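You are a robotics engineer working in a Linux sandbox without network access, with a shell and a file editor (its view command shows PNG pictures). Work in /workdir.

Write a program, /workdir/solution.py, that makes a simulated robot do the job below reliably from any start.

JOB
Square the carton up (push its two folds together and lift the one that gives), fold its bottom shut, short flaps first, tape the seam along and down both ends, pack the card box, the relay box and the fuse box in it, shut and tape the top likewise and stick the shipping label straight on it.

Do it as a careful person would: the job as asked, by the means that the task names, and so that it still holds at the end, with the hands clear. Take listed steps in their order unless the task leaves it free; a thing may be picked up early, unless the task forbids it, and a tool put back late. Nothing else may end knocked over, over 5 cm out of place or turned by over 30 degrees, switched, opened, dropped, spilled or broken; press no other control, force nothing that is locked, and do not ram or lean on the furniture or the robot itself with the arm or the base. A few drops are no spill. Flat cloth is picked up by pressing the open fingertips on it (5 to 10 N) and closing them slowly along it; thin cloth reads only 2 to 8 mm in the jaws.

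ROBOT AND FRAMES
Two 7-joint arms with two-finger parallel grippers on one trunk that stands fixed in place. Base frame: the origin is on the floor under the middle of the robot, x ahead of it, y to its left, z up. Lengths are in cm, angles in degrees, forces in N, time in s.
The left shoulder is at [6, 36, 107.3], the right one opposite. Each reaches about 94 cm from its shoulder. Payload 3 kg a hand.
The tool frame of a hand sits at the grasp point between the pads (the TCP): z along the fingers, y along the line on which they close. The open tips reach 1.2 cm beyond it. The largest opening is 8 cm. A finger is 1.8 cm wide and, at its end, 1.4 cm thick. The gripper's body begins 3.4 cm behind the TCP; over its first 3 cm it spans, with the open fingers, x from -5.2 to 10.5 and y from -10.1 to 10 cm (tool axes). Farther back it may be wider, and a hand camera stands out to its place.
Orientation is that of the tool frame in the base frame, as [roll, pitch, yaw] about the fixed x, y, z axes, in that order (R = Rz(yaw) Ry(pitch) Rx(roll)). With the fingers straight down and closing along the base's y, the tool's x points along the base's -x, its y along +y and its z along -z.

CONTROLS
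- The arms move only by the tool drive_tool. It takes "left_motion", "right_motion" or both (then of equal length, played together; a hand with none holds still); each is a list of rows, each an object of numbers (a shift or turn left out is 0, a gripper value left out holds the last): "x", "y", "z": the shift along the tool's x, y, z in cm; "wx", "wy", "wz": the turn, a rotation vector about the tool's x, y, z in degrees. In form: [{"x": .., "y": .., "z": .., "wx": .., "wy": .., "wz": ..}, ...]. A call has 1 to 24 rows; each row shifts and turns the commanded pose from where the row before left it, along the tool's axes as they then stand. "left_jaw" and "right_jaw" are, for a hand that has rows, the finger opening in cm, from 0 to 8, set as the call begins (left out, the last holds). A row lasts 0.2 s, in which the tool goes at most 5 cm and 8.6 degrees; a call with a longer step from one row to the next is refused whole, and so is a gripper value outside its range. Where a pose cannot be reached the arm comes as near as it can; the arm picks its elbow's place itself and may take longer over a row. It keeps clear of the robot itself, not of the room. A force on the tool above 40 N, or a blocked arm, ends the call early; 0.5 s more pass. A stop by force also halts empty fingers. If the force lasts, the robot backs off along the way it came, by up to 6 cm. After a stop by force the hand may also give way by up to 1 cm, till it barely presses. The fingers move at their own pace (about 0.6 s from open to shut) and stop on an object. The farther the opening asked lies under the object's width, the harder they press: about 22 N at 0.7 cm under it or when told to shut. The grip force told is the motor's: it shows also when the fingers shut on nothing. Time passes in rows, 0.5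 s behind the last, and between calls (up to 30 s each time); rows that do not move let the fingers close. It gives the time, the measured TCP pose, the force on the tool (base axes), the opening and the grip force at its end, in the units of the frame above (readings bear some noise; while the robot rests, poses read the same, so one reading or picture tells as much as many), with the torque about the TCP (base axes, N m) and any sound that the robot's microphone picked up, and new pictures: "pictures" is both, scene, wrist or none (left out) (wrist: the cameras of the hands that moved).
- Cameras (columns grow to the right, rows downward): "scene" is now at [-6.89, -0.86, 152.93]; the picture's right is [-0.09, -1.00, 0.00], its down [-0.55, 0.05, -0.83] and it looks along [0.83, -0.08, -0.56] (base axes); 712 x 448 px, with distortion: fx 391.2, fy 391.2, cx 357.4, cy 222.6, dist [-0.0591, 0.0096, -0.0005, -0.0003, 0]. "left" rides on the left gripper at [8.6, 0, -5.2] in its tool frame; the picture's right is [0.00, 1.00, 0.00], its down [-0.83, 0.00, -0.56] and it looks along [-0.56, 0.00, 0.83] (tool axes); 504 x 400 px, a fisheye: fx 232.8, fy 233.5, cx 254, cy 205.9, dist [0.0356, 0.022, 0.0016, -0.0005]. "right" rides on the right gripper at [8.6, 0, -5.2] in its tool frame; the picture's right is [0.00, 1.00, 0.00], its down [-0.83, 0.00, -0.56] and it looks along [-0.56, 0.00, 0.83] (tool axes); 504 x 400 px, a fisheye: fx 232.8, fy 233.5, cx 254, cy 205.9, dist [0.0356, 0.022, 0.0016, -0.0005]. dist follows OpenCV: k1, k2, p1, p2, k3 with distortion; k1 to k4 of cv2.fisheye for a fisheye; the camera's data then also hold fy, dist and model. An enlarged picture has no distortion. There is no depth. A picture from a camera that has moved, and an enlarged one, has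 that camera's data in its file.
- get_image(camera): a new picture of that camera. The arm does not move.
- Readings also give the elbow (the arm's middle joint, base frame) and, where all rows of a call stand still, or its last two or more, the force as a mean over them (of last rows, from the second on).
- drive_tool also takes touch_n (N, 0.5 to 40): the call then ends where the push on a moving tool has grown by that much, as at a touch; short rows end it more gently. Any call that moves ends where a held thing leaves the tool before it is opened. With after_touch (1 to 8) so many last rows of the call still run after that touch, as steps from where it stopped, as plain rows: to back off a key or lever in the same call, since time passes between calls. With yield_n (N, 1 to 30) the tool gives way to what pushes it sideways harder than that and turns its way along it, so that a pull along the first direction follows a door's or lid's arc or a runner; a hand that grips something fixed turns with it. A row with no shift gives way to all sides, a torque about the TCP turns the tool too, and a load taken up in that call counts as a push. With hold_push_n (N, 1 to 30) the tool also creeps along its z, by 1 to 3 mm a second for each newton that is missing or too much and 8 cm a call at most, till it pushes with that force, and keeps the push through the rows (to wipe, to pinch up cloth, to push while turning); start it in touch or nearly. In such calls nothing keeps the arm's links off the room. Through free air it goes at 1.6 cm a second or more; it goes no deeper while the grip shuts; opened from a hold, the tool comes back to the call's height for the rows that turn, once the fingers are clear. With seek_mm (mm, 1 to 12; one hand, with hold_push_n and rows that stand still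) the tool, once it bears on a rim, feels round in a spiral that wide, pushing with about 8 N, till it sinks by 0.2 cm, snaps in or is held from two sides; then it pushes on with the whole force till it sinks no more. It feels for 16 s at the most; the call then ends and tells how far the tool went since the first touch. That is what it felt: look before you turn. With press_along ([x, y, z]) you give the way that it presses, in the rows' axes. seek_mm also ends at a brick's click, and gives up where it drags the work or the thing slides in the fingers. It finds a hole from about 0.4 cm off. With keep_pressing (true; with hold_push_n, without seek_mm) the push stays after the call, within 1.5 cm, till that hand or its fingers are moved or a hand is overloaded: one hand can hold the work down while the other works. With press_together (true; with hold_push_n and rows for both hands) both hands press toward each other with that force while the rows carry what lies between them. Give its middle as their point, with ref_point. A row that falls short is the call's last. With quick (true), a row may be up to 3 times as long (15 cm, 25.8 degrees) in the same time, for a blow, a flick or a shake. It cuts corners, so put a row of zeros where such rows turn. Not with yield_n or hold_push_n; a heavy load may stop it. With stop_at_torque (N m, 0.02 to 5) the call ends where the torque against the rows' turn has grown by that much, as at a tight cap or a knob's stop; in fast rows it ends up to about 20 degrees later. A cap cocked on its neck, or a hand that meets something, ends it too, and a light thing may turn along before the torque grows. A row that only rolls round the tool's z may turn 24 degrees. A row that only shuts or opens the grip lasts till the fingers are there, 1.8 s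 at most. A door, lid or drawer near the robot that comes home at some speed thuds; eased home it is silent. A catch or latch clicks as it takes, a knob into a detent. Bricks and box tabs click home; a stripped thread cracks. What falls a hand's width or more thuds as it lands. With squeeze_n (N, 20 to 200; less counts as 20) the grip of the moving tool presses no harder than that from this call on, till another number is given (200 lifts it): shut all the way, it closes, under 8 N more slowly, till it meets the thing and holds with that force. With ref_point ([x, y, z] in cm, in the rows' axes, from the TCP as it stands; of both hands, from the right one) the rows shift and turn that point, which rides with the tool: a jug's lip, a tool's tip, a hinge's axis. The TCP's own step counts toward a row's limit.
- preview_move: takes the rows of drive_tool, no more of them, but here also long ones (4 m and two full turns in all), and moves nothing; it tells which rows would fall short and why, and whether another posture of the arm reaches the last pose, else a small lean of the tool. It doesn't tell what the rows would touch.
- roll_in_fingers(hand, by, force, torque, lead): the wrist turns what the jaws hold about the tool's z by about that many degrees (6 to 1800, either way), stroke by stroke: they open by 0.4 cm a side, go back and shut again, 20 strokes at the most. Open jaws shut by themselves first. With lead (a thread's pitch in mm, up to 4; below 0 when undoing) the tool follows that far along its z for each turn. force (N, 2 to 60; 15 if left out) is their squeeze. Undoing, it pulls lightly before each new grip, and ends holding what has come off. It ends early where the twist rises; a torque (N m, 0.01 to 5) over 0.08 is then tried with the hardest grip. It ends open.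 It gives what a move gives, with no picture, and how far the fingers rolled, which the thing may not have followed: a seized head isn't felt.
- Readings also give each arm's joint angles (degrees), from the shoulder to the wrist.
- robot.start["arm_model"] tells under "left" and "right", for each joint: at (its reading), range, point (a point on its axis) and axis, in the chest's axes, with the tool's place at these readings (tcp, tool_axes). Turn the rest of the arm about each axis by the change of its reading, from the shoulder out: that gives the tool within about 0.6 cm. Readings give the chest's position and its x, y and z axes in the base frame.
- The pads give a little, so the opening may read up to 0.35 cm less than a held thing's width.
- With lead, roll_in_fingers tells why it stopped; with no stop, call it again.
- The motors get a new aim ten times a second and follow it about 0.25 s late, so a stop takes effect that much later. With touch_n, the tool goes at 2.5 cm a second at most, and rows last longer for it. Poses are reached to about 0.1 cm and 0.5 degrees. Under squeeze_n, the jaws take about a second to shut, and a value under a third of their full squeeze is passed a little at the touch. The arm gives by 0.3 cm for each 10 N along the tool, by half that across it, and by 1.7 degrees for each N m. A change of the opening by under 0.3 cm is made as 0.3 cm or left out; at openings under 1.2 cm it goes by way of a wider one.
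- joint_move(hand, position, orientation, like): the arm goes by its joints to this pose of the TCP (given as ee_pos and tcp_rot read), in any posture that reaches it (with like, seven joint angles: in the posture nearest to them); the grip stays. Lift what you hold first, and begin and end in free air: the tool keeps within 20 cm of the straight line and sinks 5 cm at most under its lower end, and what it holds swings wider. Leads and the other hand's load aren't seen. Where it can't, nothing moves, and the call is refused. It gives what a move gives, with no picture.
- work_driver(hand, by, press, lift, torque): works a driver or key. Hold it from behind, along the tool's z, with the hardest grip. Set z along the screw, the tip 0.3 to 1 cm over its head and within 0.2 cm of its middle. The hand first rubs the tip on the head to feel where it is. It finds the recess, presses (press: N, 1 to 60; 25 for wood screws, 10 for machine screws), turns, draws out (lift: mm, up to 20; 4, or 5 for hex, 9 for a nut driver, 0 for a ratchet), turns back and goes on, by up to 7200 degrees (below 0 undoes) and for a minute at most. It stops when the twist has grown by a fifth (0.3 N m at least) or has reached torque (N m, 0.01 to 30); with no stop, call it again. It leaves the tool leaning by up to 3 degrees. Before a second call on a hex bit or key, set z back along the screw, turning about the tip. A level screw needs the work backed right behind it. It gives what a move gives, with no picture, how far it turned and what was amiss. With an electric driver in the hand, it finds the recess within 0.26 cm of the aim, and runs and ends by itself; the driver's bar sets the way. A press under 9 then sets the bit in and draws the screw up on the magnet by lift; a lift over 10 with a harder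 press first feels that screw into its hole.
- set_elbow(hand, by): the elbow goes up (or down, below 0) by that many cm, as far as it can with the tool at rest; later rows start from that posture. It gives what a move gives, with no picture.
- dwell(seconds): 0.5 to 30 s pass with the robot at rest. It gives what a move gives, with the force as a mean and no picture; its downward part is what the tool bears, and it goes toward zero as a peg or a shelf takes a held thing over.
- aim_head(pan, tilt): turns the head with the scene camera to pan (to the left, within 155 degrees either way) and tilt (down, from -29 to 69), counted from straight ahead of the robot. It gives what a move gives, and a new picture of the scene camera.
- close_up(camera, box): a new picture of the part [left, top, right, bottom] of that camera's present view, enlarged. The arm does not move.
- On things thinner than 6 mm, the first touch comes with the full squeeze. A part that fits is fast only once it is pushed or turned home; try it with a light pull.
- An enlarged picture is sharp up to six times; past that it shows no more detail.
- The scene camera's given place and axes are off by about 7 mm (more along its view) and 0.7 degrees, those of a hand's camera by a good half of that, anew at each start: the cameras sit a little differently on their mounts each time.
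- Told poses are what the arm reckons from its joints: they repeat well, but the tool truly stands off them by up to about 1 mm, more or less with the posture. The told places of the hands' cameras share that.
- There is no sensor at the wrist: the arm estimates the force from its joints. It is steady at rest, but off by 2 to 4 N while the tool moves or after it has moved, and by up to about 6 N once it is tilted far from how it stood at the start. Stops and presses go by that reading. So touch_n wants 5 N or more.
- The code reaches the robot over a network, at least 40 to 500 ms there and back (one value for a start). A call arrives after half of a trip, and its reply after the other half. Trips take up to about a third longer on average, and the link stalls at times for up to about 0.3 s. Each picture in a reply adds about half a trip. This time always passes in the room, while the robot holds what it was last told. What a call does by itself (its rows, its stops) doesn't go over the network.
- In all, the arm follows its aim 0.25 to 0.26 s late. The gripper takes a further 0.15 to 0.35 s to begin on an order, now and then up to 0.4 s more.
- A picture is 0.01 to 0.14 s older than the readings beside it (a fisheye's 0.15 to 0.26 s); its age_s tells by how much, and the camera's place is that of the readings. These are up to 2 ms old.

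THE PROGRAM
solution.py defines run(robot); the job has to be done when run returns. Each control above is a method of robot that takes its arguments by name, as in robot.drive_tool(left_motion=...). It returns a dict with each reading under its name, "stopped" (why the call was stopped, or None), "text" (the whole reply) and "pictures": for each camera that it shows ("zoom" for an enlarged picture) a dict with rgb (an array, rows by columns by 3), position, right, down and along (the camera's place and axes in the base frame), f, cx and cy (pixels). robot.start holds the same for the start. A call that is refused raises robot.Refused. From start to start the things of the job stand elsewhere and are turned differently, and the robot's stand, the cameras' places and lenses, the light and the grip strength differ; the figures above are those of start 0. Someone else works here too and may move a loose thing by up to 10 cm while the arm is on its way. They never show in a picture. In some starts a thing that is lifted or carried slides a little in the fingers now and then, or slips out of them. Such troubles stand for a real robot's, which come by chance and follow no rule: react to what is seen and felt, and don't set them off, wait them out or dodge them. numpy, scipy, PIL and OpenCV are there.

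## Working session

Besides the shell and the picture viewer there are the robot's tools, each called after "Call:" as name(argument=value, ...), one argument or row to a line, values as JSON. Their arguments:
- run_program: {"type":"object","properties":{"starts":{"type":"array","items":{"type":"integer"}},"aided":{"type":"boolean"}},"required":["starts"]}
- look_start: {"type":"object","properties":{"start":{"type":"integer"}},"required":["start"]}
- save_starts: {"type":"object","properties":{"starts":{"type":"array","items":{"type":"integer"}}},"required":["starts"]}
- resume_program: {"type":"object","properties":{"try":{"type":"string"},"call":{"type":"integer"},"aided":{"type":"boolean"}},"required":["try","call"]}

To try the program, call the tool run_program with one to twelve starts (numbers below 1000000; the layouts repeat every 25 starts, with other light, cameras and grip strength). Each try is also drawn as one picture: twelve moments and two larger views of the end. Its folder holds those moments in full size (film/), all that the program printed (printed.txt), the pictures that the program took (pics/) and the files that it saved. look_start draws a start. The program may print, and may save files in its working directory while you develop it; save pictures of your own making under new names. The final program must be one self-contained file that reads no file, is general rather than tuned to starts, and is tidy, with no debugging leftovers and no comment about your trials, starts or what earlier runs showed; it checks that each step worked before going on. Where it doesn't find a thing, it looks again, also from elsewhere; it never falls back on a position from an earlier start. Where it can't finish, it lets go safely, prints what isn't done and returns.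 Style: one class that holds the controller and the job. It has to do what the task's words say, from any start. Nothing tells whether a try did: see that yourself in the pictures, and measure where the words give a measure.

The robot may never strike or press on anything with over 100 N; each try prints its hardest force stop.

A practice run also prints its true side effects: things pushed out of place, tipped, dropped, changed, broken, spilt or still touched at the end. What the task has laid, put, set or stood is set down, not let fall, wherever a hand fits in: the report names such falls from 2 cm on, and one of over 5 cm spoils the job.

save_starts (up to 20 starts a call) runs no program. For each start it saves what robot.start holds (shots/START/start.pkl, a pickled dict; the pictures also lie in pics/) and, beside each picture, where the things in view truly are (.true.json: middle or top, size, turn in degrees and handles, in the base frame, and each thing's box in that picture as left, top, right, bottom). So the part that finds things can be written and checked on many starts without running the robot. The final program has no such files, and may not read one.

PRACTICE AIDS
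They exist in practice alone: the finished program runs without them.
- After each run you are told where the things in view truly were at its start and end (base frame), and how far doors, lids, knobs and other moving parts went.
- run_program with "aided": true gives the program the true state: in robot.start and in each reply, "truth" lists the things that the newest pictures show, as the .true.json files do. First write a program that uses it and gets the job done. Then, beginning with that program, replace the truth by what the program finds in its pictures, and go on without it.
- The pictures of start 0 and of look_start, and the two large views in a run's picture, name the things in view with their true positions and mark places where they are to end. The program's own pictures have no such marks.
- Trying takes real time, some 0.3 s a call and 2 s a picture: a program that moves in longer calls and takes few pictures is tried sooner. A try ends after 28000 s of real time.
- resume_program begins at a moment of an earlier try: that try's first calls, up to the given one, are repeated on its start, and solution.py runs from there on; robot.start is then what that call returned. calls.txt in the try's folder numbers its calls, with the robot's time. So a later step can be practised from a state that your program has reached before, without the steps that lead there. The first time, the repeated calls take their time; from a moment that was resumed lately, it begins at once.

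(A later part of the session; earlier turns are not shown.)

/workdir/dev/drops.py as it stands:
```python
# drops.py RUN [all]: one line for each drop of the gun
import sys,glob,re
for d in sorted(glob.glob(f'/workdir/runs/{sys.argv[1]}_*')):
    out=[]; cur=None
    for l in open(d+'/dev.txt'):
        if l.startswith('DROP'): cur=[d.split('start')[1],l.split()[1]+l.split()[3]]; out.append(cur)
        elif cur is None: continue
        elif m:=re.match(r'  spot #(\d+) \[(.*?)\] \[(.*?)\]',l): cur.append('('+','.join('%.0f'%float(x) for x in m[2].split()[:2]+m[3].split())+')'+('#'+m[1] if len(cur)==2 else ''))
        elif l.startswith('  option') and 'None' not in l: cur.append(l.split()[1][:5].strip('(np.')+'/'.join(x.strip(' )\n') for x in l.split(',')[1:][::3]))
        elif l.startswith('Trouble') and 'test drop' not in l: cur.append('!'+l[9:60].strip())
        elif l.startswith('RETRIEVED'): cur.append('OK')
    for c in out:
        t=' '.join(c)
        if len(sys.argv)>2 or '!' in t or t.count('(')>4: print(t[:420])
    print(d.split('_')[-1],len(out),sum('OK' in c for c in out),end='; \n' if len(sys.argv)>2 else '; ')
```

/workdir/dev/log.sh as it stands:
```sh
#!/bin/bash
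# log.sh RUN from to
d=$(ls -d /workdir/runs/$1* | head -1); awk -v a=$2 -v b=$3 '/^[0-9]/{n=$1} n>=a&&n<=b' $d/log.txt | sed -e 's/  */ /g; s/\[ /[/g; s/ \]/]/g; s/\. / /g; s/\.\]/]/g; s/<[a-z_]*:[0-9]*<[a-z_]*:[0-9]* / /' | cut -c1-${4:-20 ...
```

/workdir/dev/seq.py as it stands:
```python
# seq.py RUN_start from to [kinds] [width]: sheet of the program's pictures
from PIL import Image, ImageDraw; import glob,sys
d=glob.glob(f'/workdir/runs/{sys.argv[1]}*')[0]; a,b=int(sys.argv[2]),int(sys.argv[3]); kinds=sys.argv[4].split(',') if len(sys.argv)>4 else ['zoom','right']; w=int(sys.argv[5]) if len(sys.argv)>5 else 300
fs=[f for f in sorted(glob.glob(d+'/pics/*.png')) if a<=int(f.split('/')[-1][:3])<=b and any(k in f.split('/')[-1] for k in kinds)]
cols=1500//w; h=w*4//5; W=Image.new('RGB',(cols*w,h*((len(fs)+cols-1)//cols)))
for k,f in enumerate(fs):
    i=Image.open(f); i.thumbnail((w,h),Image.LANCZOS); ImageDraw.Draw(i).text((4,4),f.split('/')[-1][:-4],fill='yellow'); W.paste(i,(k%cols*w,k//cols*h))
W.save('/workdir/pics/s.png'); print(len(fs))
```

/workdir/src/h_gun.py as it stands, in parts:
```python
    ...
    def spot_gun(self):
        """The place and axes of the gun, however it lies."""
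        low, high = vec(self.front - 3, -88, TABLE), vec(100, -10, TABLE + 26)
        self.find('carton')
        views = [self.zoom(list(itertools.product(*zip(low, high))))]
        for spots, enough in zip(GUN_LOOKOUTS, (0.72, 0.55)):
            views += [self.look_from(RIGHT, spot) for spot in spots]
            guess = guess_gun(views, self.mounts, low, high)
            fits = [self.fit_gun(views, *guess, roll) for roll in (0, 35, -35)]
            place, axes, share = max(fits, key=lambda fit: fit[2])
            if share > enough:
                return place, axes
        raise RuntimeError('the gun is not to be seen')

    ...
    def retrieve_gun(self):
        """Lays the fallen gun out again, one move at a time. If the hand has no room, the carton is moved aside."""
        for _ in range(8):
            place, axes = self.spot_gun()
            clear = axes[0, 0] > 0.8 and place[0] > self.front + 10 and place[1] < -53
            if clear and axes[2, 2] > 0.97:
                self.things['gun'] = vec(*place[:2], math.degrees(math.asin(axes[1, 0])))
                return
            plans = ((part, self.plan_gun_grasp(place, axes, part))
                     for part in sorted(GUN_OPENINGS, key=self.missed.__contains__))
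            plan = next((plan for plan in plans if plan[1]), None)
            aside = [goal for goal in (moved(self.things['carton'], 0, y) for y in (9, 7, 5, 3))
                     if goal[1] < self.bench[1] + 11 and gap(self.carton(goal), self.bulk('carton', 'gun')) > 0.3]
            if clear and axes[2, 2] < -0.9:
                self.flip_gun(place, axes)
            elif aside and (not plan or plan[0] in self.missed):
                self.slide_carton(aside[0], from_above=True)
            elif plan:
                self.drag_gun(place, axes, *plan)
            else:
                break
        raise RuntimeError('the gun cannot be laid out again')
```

Call:
run_program(
  starts=[0,4,8,13,21,6],
  aided=true,
)

```text
start 0: the program ran to its end; ended at 1279 s after 710 calls; force stops 0; side effects: none; picture: runs/115_start0/film.png
truly, at the start (base frame, cm): card box middle [64.8, 27.5, 75.8], turned 29.0 degrees; carton inside top [72.0, -17.6, 82.8], turned -99.0 degrees; relay box middle [69.8, 1.3, 75.4], turned -180.0 degrees; fuse box middle [68.4, 10.9, 75.6], turned 76.0 degrees; shipping label middle [84.0, 4.9, 81.5], turned -79.0 degrees; carton back bottom flap middle [64.4, -33.5, 75.2], turned to 0.0 degrees (shut 90.0, open 0.0); carton front bottom flap middle [67.1, -16.8, 74.2], turned to 0.0 degrees (shut 90.0, open 0.0); carton right bottom flap middle [64.2, -37.0, 74.5], turned to -0.0 degrees (shut 90.0, open 0.0); carton left bottom flap middle [68.1, -13.3, 74.9], turned to 0.0 degrees (shut 90.0, open 0.0); carton back wall middle [73.6, -35.0, 75.2], turned to 178.0 degrees (shut 90.0, open 0.0); carton left wall middle [77.0, -14.8, 74.9], turned to 2.0 degrees (shut 90.0, open 0.0); label feeder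 middle [86.5, 5.4, 77.7], turned -79.0 degrees
truly, at the end (base frame, cm): carton middle [68.7, -1.3, 87.6], turned 175.0 degrees; card box middle [64.8, 27.5, 75.8], turned 29.0 degrees; carton inside top [68.0, -9.9, 92.1], turned 175.0 degrees; relay box middle [74.4, 20.9, 75.4], turned -180.0 degrees; fuse box middle [78.9, 30.0, 75.6], turned 90.0 degrees; shipping label middle [84.0, 4.9, 81.5], turned -79.0 degrees
truly, parts that move: carton back bottom flap turns from 90 (shut) to 0 (open) degrees: 0 at the start, -0.2 to 90.3 on the way, 52.4 at the end; carton front bottom flap turns from 90 (shut) to 0 (open) degrees: 0 at the start, 0 to 90.3 on the way, 52.7 at the end; carton right bottom flap turns from 90 (shut) to 0 (open) degrees: -0 at the start, -0.1 to 166 on the way, 87.8 at the end; carton left bottom flap turns from 90 (shut) to 0 (open) degrees: 0 at the start, 0 to 166.9 on the way, 87.8 at the end; carton back wall turns from 90 (shut) to 0 (open) degrees: 178 at the start, 46.2 to 178 on the way, 90.5 at the end; carton left wall turns from 90 (shut) to 0 (open) degrees: 2 at the start, 2 to 133.8 on the way, 89.5 at the end; carton back top flap turns from 90 (shut) to 0 (open) degrees: 0 at the start, -0.9 to 0.9 on the way, 0.4 at the end; carton front top flap turns from 90 (shut) to 0 (open) degrees: 0 at the start, 0 to 3.3 on the way, 1.9 at the end
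FAILED tape the bottom RuntimeError('given up') [('work', 1823)]
end at stage 6
drops 4 recovered 3

start 4: the program ran to its end; ended at 2116 s after 1161 calls; force stops 0; side effects: none; picture: runs/115_start4/film.png
truly, at the start (base frame, cm): carton middle [69.7, -19.7, 74.2], turned -75.0 degrees; card box middle [68.2, -1.7, 75.8], turned -2.0 degrees; carton inside top [65.4, -20.9, 82.8], turned -75.0 degrees; relay box middle [70.2, 13.7, 75.4], turned -9.0 degrees; fuse box middle [69.3, 24.4, 75.6], turned -81.0 degrees; shipping label middle [89.8, 4.4, 81.5], turned -118.0 degrees; carton back bottom flap middle [65.2, -38.6, 75.2], turned to 0.0 degrees (shut 90.0, open 0.0); carton front bottom flap middle [60.7, -22.2, 74.2], turned to 0.0 degrees (shut 90.0, open 0.0); carton left bottom flap middle [60.1, -18.7, 74.9], turned to 0.0 degrees (shut 90.0, open 0.0); carton back wall middle [74.2, -36.1, 75.2], turned to 178.0 degrees (shut 90.0, open 0.0); carton left wall middle [68.8, -16.3, 74.9], turned to 2.0 degrees (shut 90.0, open 0.0); carton back top flap middle [83.3, -33.6, 75.2], turned to 0.0 degrees (shut 90.0, open 0.0); carton front top flap middle [78.7, -17.2, 74.2], turned to 0.0 degrees (shut 90.0, open 0.0); carton left top flap middle [77.4, -14.0, 74.9], turned to 0.0 degrees (shut 90.0, open 0.0); label feeder middle [92.1, 3.2, 77.7], turned -118.0 degrees; red tape gun middle [80.8, -56.4, 76.9], turned 0.0 degrees
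truly, at the end (base frame, cm): carton middle [68.2, -11.1, 79.2], turned -5.0 degrees; carton inside top [67.5, -19.7, 74.8], turned -5.0 degrees; shipping label middle [68.2, -15.6, 84.5], turned -96.0 degrees
truly, parts that move: carton back bottom flap turns from 90 (shut) to 0 (open) degrees: 0 at the start, 0 to 90.3 on the way, 90 at the end; carton front bottom flap turns from 90 (shut) to 0 (open) degrees: 0 at the start, 0 to 90.3 on the way, 90 at the end; carton left bottom flap turns from 90 (shut) to 0 (open) degrees: 0 at the start, 0 to 164.7 on the way, 89.8 at the end; carton back wall turns from 90 (shut) to 0 (open) degrees: 178 at the start, 45.7 to 178 on the way, 91.5 at the end; carton left wall turns from 90 (shut) to 0 (open) degrees: 2 at the start, 2 to 134.3 on the way, 88.5 at the end; carton back top flap turns from 90 (shut) to 0 (open) degrees: 0 at the start, -90.6 to 90.3 on the way, 90 at the end; carton front top flap turns from 90 (shut) to 0 (open) degrees: 0 at the start, -90.4 to 90.3 on the way, 90.2 at the end; carton left top flap turns from 90 (shut) to 0 (open) degrees: 0 at the start, -0.4 to 125.7 on the way, 89.9 at the end
end at stage 16
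drops 9 recovered 9

start 8: the program ran to its end; ended at 2818 s after 1471 calls; force stops 2, the hardest at 44 N; side effects: none; picture: runs/115_start8/film.png
truly, at the start (base frame, cm): carton middle [73.1, -32.5, 74.2], turned -78.0 degrees; card box middle [66.6, 8.6, 75.8], turned -179.0 degrees; carton inside top [68.7, -33.4, 82.8], turned -78.0 degrees; relay box middle [62.1, -2.2, 75.4], turned 4.0 degrees; fuse box middle [81.5, 12.0, 75.6], turned 134.0 degrees; shipping label middle [86.8, -3.4, 81.5], turned -98.0 degrees; carton left bottom flap middle [63.5, -31.0, 74.9], turned to 0.0 degrees (shut 90.0, open 0.0); carton front bottom flap middle [63.9, -34.5, 74.2], turned to 0.0 degrees (shut 90.0, open 0.0); carton back bottom flap middle [67.5, -51.1, 75.2], turned to 0.0 degrees (shut 90.0, open 0.0); carton left wall middle [72.3, -29.0, 74.9], turned to 2.0 degrees (shut 90.0, open 0.0); label feeder middle [89.3, -3.7, 77.7], turned -98.0 degrees; carton back wall middle [76.7, -49.1, 75.2], turned to 178.0 degrees (shut 90.0, open 0.0); carton left top flap middle [81.1, -27.1, 74.9], turned to 0.0 degrees (shut 90.0, open 0.0)
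truly, at the end (base frame, cm): carton middle [66.3, -64.9, 79.2], turned -5.0 degrees; shipping label middle [86.8, -3.4, 81.5], turned -98.0 degrees; carton left top flap middle [57.9, -72.9, 84.0], turned to 88.3 degrees (shut 90.0, open 0.0); carton front top flap middle [66.0, -68.3, 86.9], turned to 52.3 degrees (shut 90.0, open 0.0); carton left wall middle [53.6, -72.6, 79.2], turned to 88.8 degrees (shut 90.0, open 0.0); carton back top flap middle [65.5, -78.9, 87.0], turned to 51.8 degrees (shut 90.0, open 0.0); carton right top flap middle [73.6, -74.3, 84.0], turned to 88.3 degrees (shut 90.0, open 0.0); carton front bottom flap middle [65.9, -69.2, 74.2], turned to 90.0 degrees (shut 90.0, open 0.0); carton back wall middle [65.2, -82.2, 79.2], turned to 91.2 degrees (shut 90.0, open 0.0)
truly, parts that move: carton left bottom flap turns from 90 (shut) to 0 (open) degrees: 0 at the start, -0.1 to 165.5 on the way, 89.8 at the end; carton front bottom flap turns from 90 (shut) to 0 (open) degrees: 0 at the start, -0.1 to 90.3 on the way, 90 at the end; carton back bottom flap turns from 90 (shut) to 0 (open) degrees: 0 at the start, -0.3 to 90.3 on the way, 90 at the end; carton left wall turns from 90 (shut) to 0 (open) degrees: 2 at the start, 2 to 134.5 on the way, 88.8 at the end; carton back wall turns from 90 (shut) to 0 (open) degrees: 178 at the start, 45.5 to 178 on the way, 91.2 at the end; carton left top flap turns from 90 (shut) to 0 (open) degrees: 0 at the start, -0.4 to 127.7 on the way, 88.3 at the end; carton front top flap turns from 90 (shut) to 0 (open) degrees: 0 at the start, -90.4 to 90.2 on the way, 52.3 at the end; carton back top flap turns from 90 (shut) to 0 (open) degrees: 0 at the start, -90.7 to 90.2 on the way, 51.8 at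 the end
FAILED tape the top RuntimeError('given up') [('work', 1823)]
end at stage 12
drops 9 recovered 8

start 13: the program ran to its end; ended at 935 s after 567 calls; force stops 0; side effects: none; picture: runs/115_start13/film.png
truly, at the start (base frame, cm): carton middle [72.1, -26.8, 74.2], turned -94.0 degrees; card box middle [66.4, -5.6, 75.8], turned 1.0 degrees; carton inside top [67.6, -26.5, 82.8], turned -94.0 degrees; relay box middle [69.1, 5.4, 75.4], turned 78.0 degrees; fuse box middle [66.5, 18.8, 75.6], turned -103.0 degrees; shipping label middle [86.2, -3.9, 81.5], turned -100.0 degrees; carton left bottom flap middle [63.3, -22.7, 74.9], turned to 0.0 degrees (shut 90.0, open 0.0); carton front bottom flap middle [62.7, -26.2, 74.2], turned to 0.0 degrees (shut 90.0, open 0.0); carton back bottom flap middle [61.5, -43.1, 75.2], turned to 0.0 degrees (shut 90.0, open 0.0); carton right bottom flap middle [61.7, -46.6, 74.5], turned to -0.0 degrees (shut 90.0, open 0.0); carton left wall middle [72.3, -23.3, 74.9], turned to 2.0 degrees (shut 90.0, open 0.0); label feeder middle [88.8, -4.4, 77.7], turned -100.0 degrees; carton back wall middle [70.9, -43.8, 75.2], turned to 178.0 degrees (shut 90.0, open 0.0)
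truly, at the end (base frame, cm): carton middle [68.5, -6.0, 87.6], turned 175.0 degrees; card box middle [78.9, 11.6, 75.8], turned -45.0 degrees; carton inside top [67.8, -14.6, 92.1], turned 175.0 degrees; relay box middle [59.4, 25.1, 75.4], turned 45.0 degrees; fuse box middle [69.9, 26.6, 75.6], turned -90.0 degrees; shipping label middle [86.2, -3.9, 81.5], turned -100.0 degrees
truly, parts that move: carton left bottom flap turns from 90 (shut) to 0 (open) degrees: 0 at the start, 0 to 162.5 on the way, 88.9 at the end; carton front bottom flap turns from 90 (shut) to 0 (open) degrees: 0 at the start, 0 to 90.2 on the way, 51.1 at the end; carton back bottom flap turns from 90 (shut) to 0 (open) degrees: 0 at the start, 0 to 90.2 on the way, 51 at the end; carton right bottom flap turns from 90 (shut) to 0 (open) degrees: -0 at the start, -0.1 to 172 on the way, 89.2 at the end; carton left wall turns from 90 (shut) to 0 (open) degrees: 2 at the start, 2 to 133.8 on the way, 87.7 at the end; carton back wall turns from 90 (shut) to 0 (open) degrees: 178 at the start, 46.2 to 178 on the way, 92.3 at the end; carton back top flap turns from 90 (shut) to 0 (open) degrees: 0 at the start, -0.4 to 1.2 on the way, 0.7 at the end; carton front top flap turns from 90 (shut) to 0 (open) degrees: 0 at the start, 0 to 3.3 on the way, 1 at the end
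FAILED tape the bottom RuntimeError('given up') [('work', 1823)]
end at stage 6
drops 2 recovered 1

start 21: the program ran to its end; ended at 2616 s after 1226 calls; force stops 1, the hardest at 40 N; side effects: none; picture: runs/115_start21/film.png
truly, at the start (base frame, cm): carton middle [72.5, -17.2, 74.2], turned -85.0 degrees; card box middle [73.8, 0.2, 75.8], turned 0.0 degrees; carton inside top [68.0, -17.6, 82.8], turned -85.0 degrees; relay box middle [65.9, 14.5, 75.4], turned 85.0 degrees; fuse box middle [74.5, 20.5, 75.6], turned -112.0 degrees; shipping label middle [85.0, 11.4, 81.5], turned -83.0 degrees; carton front bottom flap middle [63.1, -18.0, 74.2], turned to 0.0 degrees (shut 90.0, open 0.0); carton left bottom flap middle [63.2, -14.5, 74.9], turned to 0.0 degrees (shut 90.0, open 0.0); carton back bottom flap middle [64.7, -34.9, 75.2], turned to 0.0 degrees (shut 90.0, open 0.0); carton left wall middle [72.2, -13.7, 74.9], turned to 2.0 degrees (shut 90.0, open 0.0); carton back wall middle [74.0, -34.1, 75.2], turned to 178.0 degrees (shut 90.0, open 0.0); carton left top flap middle [81.1, -12.8, 74.9], turned to 0.0 degrees (shut 90.0, open 0.0); carton front top flap middle [81.8, -16.3, 74.2], turned to 0.0 degrees (shut 90.0, open 0.0); carton back top flap middle [83.4, -33.2, 75.2], turned to 0.0 degrees (shut 90.0, open 0.0); label feeder middle [87.6, 11.7, 77.7], turned -83.0 degrees
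truly, at the end (base frame, cm): carton middle [69.1, -13.1, 79.2], turned -3.0 degrees; carton inside top [68.6, -21.8, 74.8], turned -3.0 degrees; shipping label middle [68.7, -17.6, 84.5], turned -93.0 degrees
truly, parts that move: carton front bottom flap turns from 90 (shut) to 0 (open) degrees: 0 at the start, 0 to 90.3 on the way, 90 at the end; carton left bottom flap turns from 90 (shut) to 0 (open) degrees: 0 at the start, 0 to 162.8 on the way, 89.7 at the end; carton back bottom flap turns from 90 (shut) to 0 (open) degrees: 0 at the start, -0.1 to 90.3 on the way, 90 at the end; carton left wall turns from 90 (shut) to 0 (open) degrees: 2 at the start, 2 to 133.1 on the way, 89.9 at the end; carton back wall turns from 90 (shut) to 0 (open) degrees: 178 at the start, 46.9 to 178 on the way, 90.1 at the end; carton left top flap turns from 90 (shut) to 0 (open) degrees: 0 at the start, -1.3 to 113.5 on the way, 89.9 at the end; carton front top flap turns from 90 (shut) to 0 (open) degrees: 0 at the start, -90.3 to 90.3 on the way, 90.2 at the end; carton back top flap turns from 90 (shut) to 0 (open) degrees: 0 at the start, -90.9 to 90.3 on the way, 89.9 at the end
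end at stage 16
drops 8 recovered 8

start 6: the program ran to its end; ended at 1413 s after 702 calls; force stops 0; side effects: sp gun on the floor; picture: runs/115_start6/film.png
truly, at the start (base frame, cm): carton middle [66.1, -23.3, 74.2], turned -87.0 degrees; card box middle [70.3, -0.7, 75.8], turned 2.0 degrees; carton inside top [61.6, -23.5, 82.8], turned -87.0 degrees; relay box middle [67.5, 24.6, 75.4], turned -122.0 degrees; fuse box middle [62.8, 9.2, 75.6], turned -171.0 degrees; shipping label middle [88.3, 2.1, 81.5], turned -55.0 degrees; carton back bottom flap middle [57.7, -40.7, 75.2], turned to 0.0 degrees (shut 90.0, open 0.0); carton back wall middle [67.0, -40.2, 75.2], turned to 178.0 degrees (shut 90.0, open 0.0); carton front bottom flap middle [56.7, -23.8, 74.2], turned to 0.0 degrees (shut 90.0, open 0.0); carton left bottom flap middle [56.9, -20.3, 74.9], turned to 0.0 degrees (shut 90.0, open 0.0); carton left wall middle [65.9, -19.8, 74.9], turned to 2.0 degrees (shut 90.0, open 0.0); carton back top flap middle [76.4, -39.7, 75.2], turned to 0.0 degrees (shut 90.0, open 0.0); carton front top flap middle [75.5, -22.7, 74.2], turned to 0.0 degrees (shut 90.0, open 0.0); carton left top flap middle [74.9, -19.3, 74.9], turned to 0.0 degrees (shut 90.0, open 0.0); label feeder middle [90.5, 3.6, 77.7], turned -55.0 degrees
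truly, at the end (base frame, cm): carton middle [68.6, -11.7, 87.6], turned 166.0 degrees; card box middle [77.7, 13.9, 75.8], turned 0.0 degrees; carton inside top [66.5, -20.1, 92.1], turned 166.0 degrees; relay box middle [67.3, 24.4, 75.4], turned -180.0 degrees; fuse box middle [62.6, 31.8, 75.6], turned -180.0 degrees; shipping label middle [88.3, 2.1, 81.5], turned -55.0 degrees; carton back bottom flap middle [64.6, -25.0, 95.3], turned to 52.5 degrees (shut 90.0, open 0.0); carton back wall middle [63.8, -28.4, 87.6], turned to 92.3 degrees (shut 90.0, open 0.0)
truly, parts that move: carton back bottom flap turns from 90 (shut) to 0 (open) degrees: 0 at the start, -0.1 to 90.3 on the way, 52.5 at the end; carton back wall turns from 90 (shut) to 0 (open) degrees: 178 at the start, 48.4 to 178 on the way, 92.3 at the end; carton front bottom flap turns from 90 (shut) to 0 (open) degrees: 0 at the start, 0 to 90.3 on the way, 52.6 at the end; carton left bottom flap turns from 90 (shut) to 0 (open) degrees: 0 at the start, 0 to 166 on the way, 89 at the end; carton left wall turns from 90 (shut) to 0 (open) degrees: 2 at the start, 2 to 131.6 on the way, 87.7 at the end; carton back top flap turns from 90 (shut) to 0 (open) degrees: 0 at the start, -1.2 to 2.9 on the way, -0 at the end; carton front top flap turns from 90 (shut) to 0 (open) degrees: 0 at the start, -2.8 to 3.3 on the way, 2.6 at the end; carton left top flap turns from 90 (shut) to 0 (open) degrees: 0 at the start, 0 to 0 on the way, 0 at the end
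FAILED tape the bottom RuntimeError('given up') [('work', 1823)]
end at stage 6
drops 3 recovered 2
```

```bash
cd /workdir; python3 dev/drops.py 115 all | sed -e 's/stopped in row [0-9]* (right hand): the held thing left/LEFT/g; s/the gun cannot be laid out again/CANNOT/g; s/the gun is not to be seen/UNSEEN/g' | cut -c1-620 | grep '!\|^start'; grep -n "Trouble" -B2 runs/115_start8/dev.txt | tail -60 | cut -c1-220
```

```text
0 out11 (68,-38,-91,-23,-18)#435 rolle-20/0 !LEFT (70,-50,-90,-22,-15) handl-20/0 (67,-64,1,-0,-38) handl0/0 (69,-60,-1,-1,-16) OK
0 over6 (90,-6,44,-15,60)#534 (92,-8,114,-19,57) !CANNOT (91,-7,51,-18,57) !CANNOT (92,-8,111,-19,57) !CANNOT (91,-7,51,-17,58) !CANNOT (93,-7,-131,-17,57) !CANNOT (91,-7,51,-18,57) !CANNOT (91,-7,51,-17,57) !CANNOT (90,-7,51,-16,58) !the
start0 4 3; 
13 out13 (88,-26,178,-3,-81)#374 (88,-26,178,-3,-81) !CANNOT (87,-26,178,-2,-81) !CANNOT (87,-26,178,-3,-80) !CANNOT (88,-26,178,-3,-81) !CANNOT (88,-26,178,-3,-81) !CANNOT (87,-26,178,-2,-81) !CANNOT (87,-26,178,-2,-81) !CANNOT (87,-26,1
start13 2 1; 
21 out13 (65,-37,7,1,-29)#417 rolle0/0 !LEFT (68,-49,-4,-1,-46) handl0/0 (69,-60,-1,-1,-15) OK
21 back14 (68,-56,-4,-1,-44)#543 handl0/0 (69,-60,-1,-1,-15) OK !LEFT OK
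21 out12 (75,-38,-90,19,-135)#918 handl10/-22 !the gun is not in the hand (75,-38,-90,18,-135) roll20/0 !stopped in row 2 (right hand): the force on the too (72,-57,-88,-21,-136) handl-10/0 (68,-62,-2,-0,-47) handl0/0 (69,-60,-1,-1,-15) OK
start21 8 8; 
4 out14 (83,-41,176,-3,-108)#785 rolle-10/22 !LEFT (80,-56,177,-4,-136) rolle0/0 (73,-62,178,-4,-152) handl0/0 (69,-60,179,-4,-15) handl0/0 (69,-58,-1,-1,-15) OK
start4 9 9; 
6 out10 (81,-35,178,-3,3)#233 (81,-35,179,-4,3) handl0/0 (69,-59,177,-4,-18) handl0/0 !the gun is not in the hand (69,-59,177,-4,-25) handl0/0 !the gun is not in the hand (70,-58,179,-5,-31) handl0/0 (69,-58,0,-1,-15) OK
6 out17 !UNSEEN !UNSEEN !UNSEEN !UNSEEN !UNSEEN !UNSEEN !UNSEEN !UNSEEN !UNSEEN !UNSEEN
start6 3 2; 
8 out14 (88,-33,-90,-21,-125)#218 rolle-20/0 (69,-60,-89,-21,-126) handl-10/0 !stopped in row 1 (right hand): the force on the too (68,-61,-2,-0,-49) handl0/0 (69,-60,-0,-1,-15) OK
8 out15 (75,-42,180,-4,-140)#339 rolle0/0 !LEFT (72,-49,-179,-5,-138) handl-10/0 (69,-60,-180,-3,-15) handl0/0 (69,-58,-0,-0,-16) OK
8 out13 (91,-32,-179,-3,-118)#461 rolle-10/22 !LEFT (87,-51,177,-3,-148) rolle0/0 !LEFT (81,-55,176,-4,-149) rolle0/0 !LEFT (77,-58,180,-5,-159) handl-10/0 (68,-60,-180,-4,-15) handl0/0 (69,-58,-0,-1,-16) OK
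8 over6 (88,-23,-92,-23,173)#606 (89,-23,-92,-21,171) rolle-10/0 !LEFT (77,-43,-89,-21,-167) handl-20/0 (68,-62,-2,-0,-51) handl0/0 (69,-60,0,-1,-15) OK
8 back17 (69,-60,0,-1,-16)#786 OK !LEFT OK
8 over4 (72,-1,-166,20,165)#1219 handl10/0 !stopped in row 22 (right hand): the force on the to !the carton is not to be seen !the carton is not to be seen !the carton is not to be seen !the carton is not to be seen !the carton is not to be seen !the carton is not to be seen !the carton is not to be seen !the carton is not to be seen !the carton is not to be seen
start8 9 8; 
--
339-  #884 _drop_call:1884<pack:1531 stopped in row 7 (right hand): the held thing left the tool; the commanded pose is now the measured one
340-   raised #884 [('traced', 1818), ('pack_boxes', 1566), ('pack', 1531), ('move', 662)]
341:Trouble: stopped in row 7 (right hand): the held thing left the tool; the commanded pose is now the measured one
--
377-DROP out row 13 of 20 call 995
378-   raised #995 [('traced', 1818), ('tape', 1392), ('lay_tape', 1446), ('move', 654), ('_drop_call', 1883)]
379:Trouble: test drop
--
403-DROP out row 15 of 20 call 1052
404-   raised #1052 [('traced', 1818), ('tape', 1392), ('lay_tape', 1446), ('move', 654), ('_drop_call', 1883)]
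405:Trouble: test drop
--
446-DROP out row 13 of 20 call 1139
447-   raised #1139 [('traced', 1818), ('tape', 1392), ('lay_tape', 1446), ('move', 654), ('_drop_call', 1883)]
448:Trouble: test drop
--
475-DROP over row 4 of 12 call 1197
476-   raised #1197 [('tape', 1392), ('lay_tape', 1447), ('roll', 1427), ('move', 654), ('_drop_call', 1883)]
477:Trouble: test drop
--
495-   slid #1225 red tape gun [0.4 0.  1.2] ['retrieve_gun1361', 'drag_gun1329', 'move654']
496-  #1225 _drop_call:1884<drag_gun:1329 stopped in row 22 (right hand): the force on the tool passed its limit at 44 N (the readings are from after th
497:Trouble: stopped in row 22 (right hand): the force on the tool passed its limit at 44 N (the readings are from after the stop); the commanded pose is now the measured one
--
509-   search [ 74.8   -2.6  -11.52] 0.08
510-   search [ 73.6   -3.   -31.52] 0.10
511:Trouble: the carton is not to be seen
--
519-   search [74.8  -3.8  -6.52] 0.08
520-   search [ 73.6   -3.   -31.52] 0.10
521:Trouble: the carton is not to be seen
--
529-   search [74.4  -3.8  -6.52] 0.08
530-   search [ 73.2   -2.6  -36.52] 0.10
531:Trouble: the carton is not to be seen
--
539-   search [ 74.8   -2.2  -11.52] 0.08
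540-   search [ 73.6   -3.   -31.52] 0.10
541:Trouble: the carton is not to be seen
--
549-   search [74.8  -3.8  -6.52] 0.08
550-   search [ 73.6   -2.6  -31.52] 0.10
551:Trouble: the carton is not to be seen
--
559-   search [ 74.8   -2.2  -11.52] 0.08
560-   search [ 73.6   -2.6  -31.52] 0.10
561:Trouble: the carton is not to be seen
--
569-   search [ 74.8   -2.6  -11.52] 0.08
570-   search [ 73.6   -2.6  -31.52] 0.10
571:Trouble: the carton is not to be seen
--
579-   search [74.8  -3.8  -6.52] 0.08
580-   search [ 73.2   -2.6  -36.52] 0.10
581:Trouble: the carton is not to be seen
--
589-   search [ 74.8   -2.6  -11.52] 0.08
590-   search [ 72.8   -3.   -36.52] 0.10
591:Trouble: the carton is not to be seen
```

```bash
cd /workdir && for f in runs/*/log.txt; do grep -B1 "held thing left" $f | grep -v "^--" | paste - - | grep -v "drag_gun\|flip_gun" | sed -e 's/  */ /g' | awk -v f=$(basename $(dirname $f)) '{print f, $1, $3, $5,$6,$7,$8, substr($0, index($0,"stopped"), 18)}' ; done | grep -v "^11[345]" | cut -c1-150 | tail -50; grep -H "left the tool" runs/112*/printed.txt | cut -c1-100
```

```text
078_start17 > thud stopped in row 5 stopped in row 5 (
083_start17 > thud stopped in row 12 stopped in row 12 
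083_start2 > thud stopped in row 20 stopped in row 20 
083_start3 317 pack:1238<pack_boxes:1263<traced:1485 [74.3 8.7 87.7] F[ stopped in row 5 (
083_start5 > thud stopped in row 8 stopped in row 8 (
084_start5 450 EXP:1522 [ 69. -46.5 104.4] stopped in row 9 (
088_start1 > thud, > stopped (right hand): stopped (right han
088_start13 > thud stopped in row 21 stopped in row 21 
088_start14 > thud stopped (right hand): the stopped (right han
088_start14 > thud stopped in row 19 stopped in row 19 
088_start16 > thud stopped (right hand): the stopped (right han
088_start18 200 lay_tape:1324<tape:1288<traced:1668 [ 76.7 -65.5 96.3] stopped in row 9 (
088_start18 221 retrieve_gun:1256<retrieve:1545<attempt:1553 [ 78.6 -69.5 86.9] stopped in row 5 (
088_start18 > thud stopped (right hand): the stopped (right han
088_start20 > thud stopped in row 8 stopped in row 8 (
088_start20 > thud, > stopped (right hand): stopped (right han
088_start20 > thud stopped in row 8 stopped in row 8 (
088_start21 37 carry:972<shift:990<prepare_flat:1035 [74.1 0.4 85.8] F[-0. stopped in row 4 (
088_start21 > thud stopped (right hand): the stopped (right han
088_start22 > thud, > stopped (right hand): stopped (right han
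088_start22 368 carry:972<shift:990<pack:1390 [68.8 29.8 80.7] F[3. stopped in row 4 (
088_start22 381 carry:972<shift:990<pack:1390 [68.2 28.2 80.7] F[2. stopped in row 5 (
088_start23 > thud stopped (right hand): the stopped (right han
088_start24 320 pack:1398<pack_boxes:1424<traced:1668 [65.4 21.1 84.7] F[-0. stopped in row 4 (
088_start8 > thud, > stopped (right hand): stopped (right han
098_start24 631 drop:1760<EXP:1798 [ 70.6 -63.3 87.1] stopped in row 4 (
099_start25 59 carry:979<shift:997<prepare_flat:1042 [63.5 14.3 81.1] F[ stopped in row 4 (
099_start30 > thud stopped in row 18 stopped in row 18 
111_start65 434 lay_tape:1391<tape:1338<traced:1760 [ 72.2 -68.1 87.1] stopped in row 4 (
111_start72 > thud stopped in row 9 stopped in row 9 (
111_start72 > thud stopped in row 10 stopped in row 10 
111_start72 484 lay_tape:1391<tape:1338<traced:1760 [ 70.5 -54.8 99.4] stopped in row 11 
runs/112_start75/printed.txt:Trouble: stopped in row 5 (right hand): the held thing left the tool; t
runs/112_start75/printed.txt:Trouble: stopped in row 20 (right hand): the held thing left the tool; 
runs/112_start76/printed.txt:Trouble: stopped in row 6 (right hand): the held thing left the tool; t
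runs/112_start76/printed.txt:Trouble: stopped in row 19 (right hand): the held thing left the tool; 
runs/112_start83/printed.txt:Trouble: stopped in row 20 (right hand): the held thing left the tool; 
runs/112_start87/printed.txt:Trouble: stopped in row 11 (right hand): the held thing left the tool; 
runs/112_start87/printed.txt:Trouble: stopped in row 22 (right hand): the held thing left the tool; 
```

```bash
cd /workdir && grep -n "spot #\|Trouble\|^  #" runs/115_start6/dev.txt | head -14 | cut -c1-220; n=$(grep "spot #" runs/115_start6/dev.txt | sed -n 3p | sed 's/.*#\([0-9]*\).*/\1/'); dev/log.sh 115_start6 $n $((n+7)) 200;  python3 dev/seq.py 115_start6 $((n+10)) $((n+85)) right,scene 375
```

```text
25:  #116 _drop_call:1884<square_up:1126 stopped in row 10 (right hand): the force on the tool changed by as much as was asked; the commanded pose now 
51:Trouble: test drop
60:  spot #233 [ 80.8 -34.6  76.8] [178.  -3.   3.] true [80.7, -35.0, 76.7] carton [ 66. -19.  -2.]
73:  spot #263 [ 80.8 -34.6  76.8] [179.  -4.   3.] true [80.7, -35.0, 76.7] carton [ 67. -10.  -2.]
82:  spot #285 [ 69.2 -59.3  76.4] [177.  -4. -18.] true [69.0, -59.4, 76.7] carton [ 67. -10.  -2.]
84:  #288 _drop_call:1884<close_on_gun:1243 stopped in row 11 (right hand): the force on the tool changed by as much as was asked; the commanded pose now 
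85:Trouble: the gun is not in the hand
94:  spot #305 [ 69.4 -58.7  76.5] [177.  -4. -25.] true [69.2, -58.8, 76.7] carton [ 67. -10.  -2.]
96:  #308 _drop_call:1884<close_on_gun:1243 stopped in row 10 (right hand): the force on the tool changed by as much as was asked; the commanded pose now 
97:Trouble: the gun is not in the hand
106:  spot #325 [ 69.6 -58.2  76.5] [179.  -5. -31.] true [69.4, -58.5, 76.7] carton [ 67. -10.  -2.]
115:  spot #349 [ 69.3 -58.2  77. ] [  0.  -1. -15.] true [69.2, -58.3, 76.9] carton [ 67. -10.  -2.]
125:Trouble: test drop
134:  spot #404 [ 65.9 -40.4  79.1] [-90. -21. -49.] true [65.8, -40.7, 78.9] carton [ 67. -19.  -8.]
286 j _drop_call:1884 r [56.5 -52.9 108] F[0 2 2] M[0.11, -0.1, -0.05] w5.21 q[-17 -5 -1 124 -4 57 3]
287 d _drop_call:1884 r [56.6 -52.8 85.5] F[-1 1 2] M[0.04, -0.26, 0.01] w8.00 q[-16 17 -2 134 -7 25 6]
288 d _drop_call:1884 r [57.1 -53.5 75.7] F[0 0 2] M[-0.1, 0.03, 0.06] w8.00 q[-16 32 -3 129 -7 14 7]
 > stopped in row 11 (right hand): the force on the tool changed by as much as was asked; the commanded pose now lies on the row's line, as far along as the tool got
289 d _drop_call:1884 r [57.1 -53.5 75.7] F[0 0 1] M[-0.12, 0.05, 0.06] w8.00 q[-16 32 -3 129 -7 14 7]
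291 d _drop_call:1884 l [42 52 114.9] F[-2 -1 -1] M[0.17, -0.09, -0.02] w6.97 q[-24 -30 0 137 0 73 -24] | r [56.8 -53.2 80.6] F[-0 2 1] M[-0.07, 0.06, -0.33] w8.00 q[-16 24 -3 132 -7 19 6]
292 j _drop_call:1884 l [42 52 109.9] F[-1 0 1] M[0.08, -0.11, 0.03] w6.97 q[-24 -28 0 143 0 66 -24]
14
```

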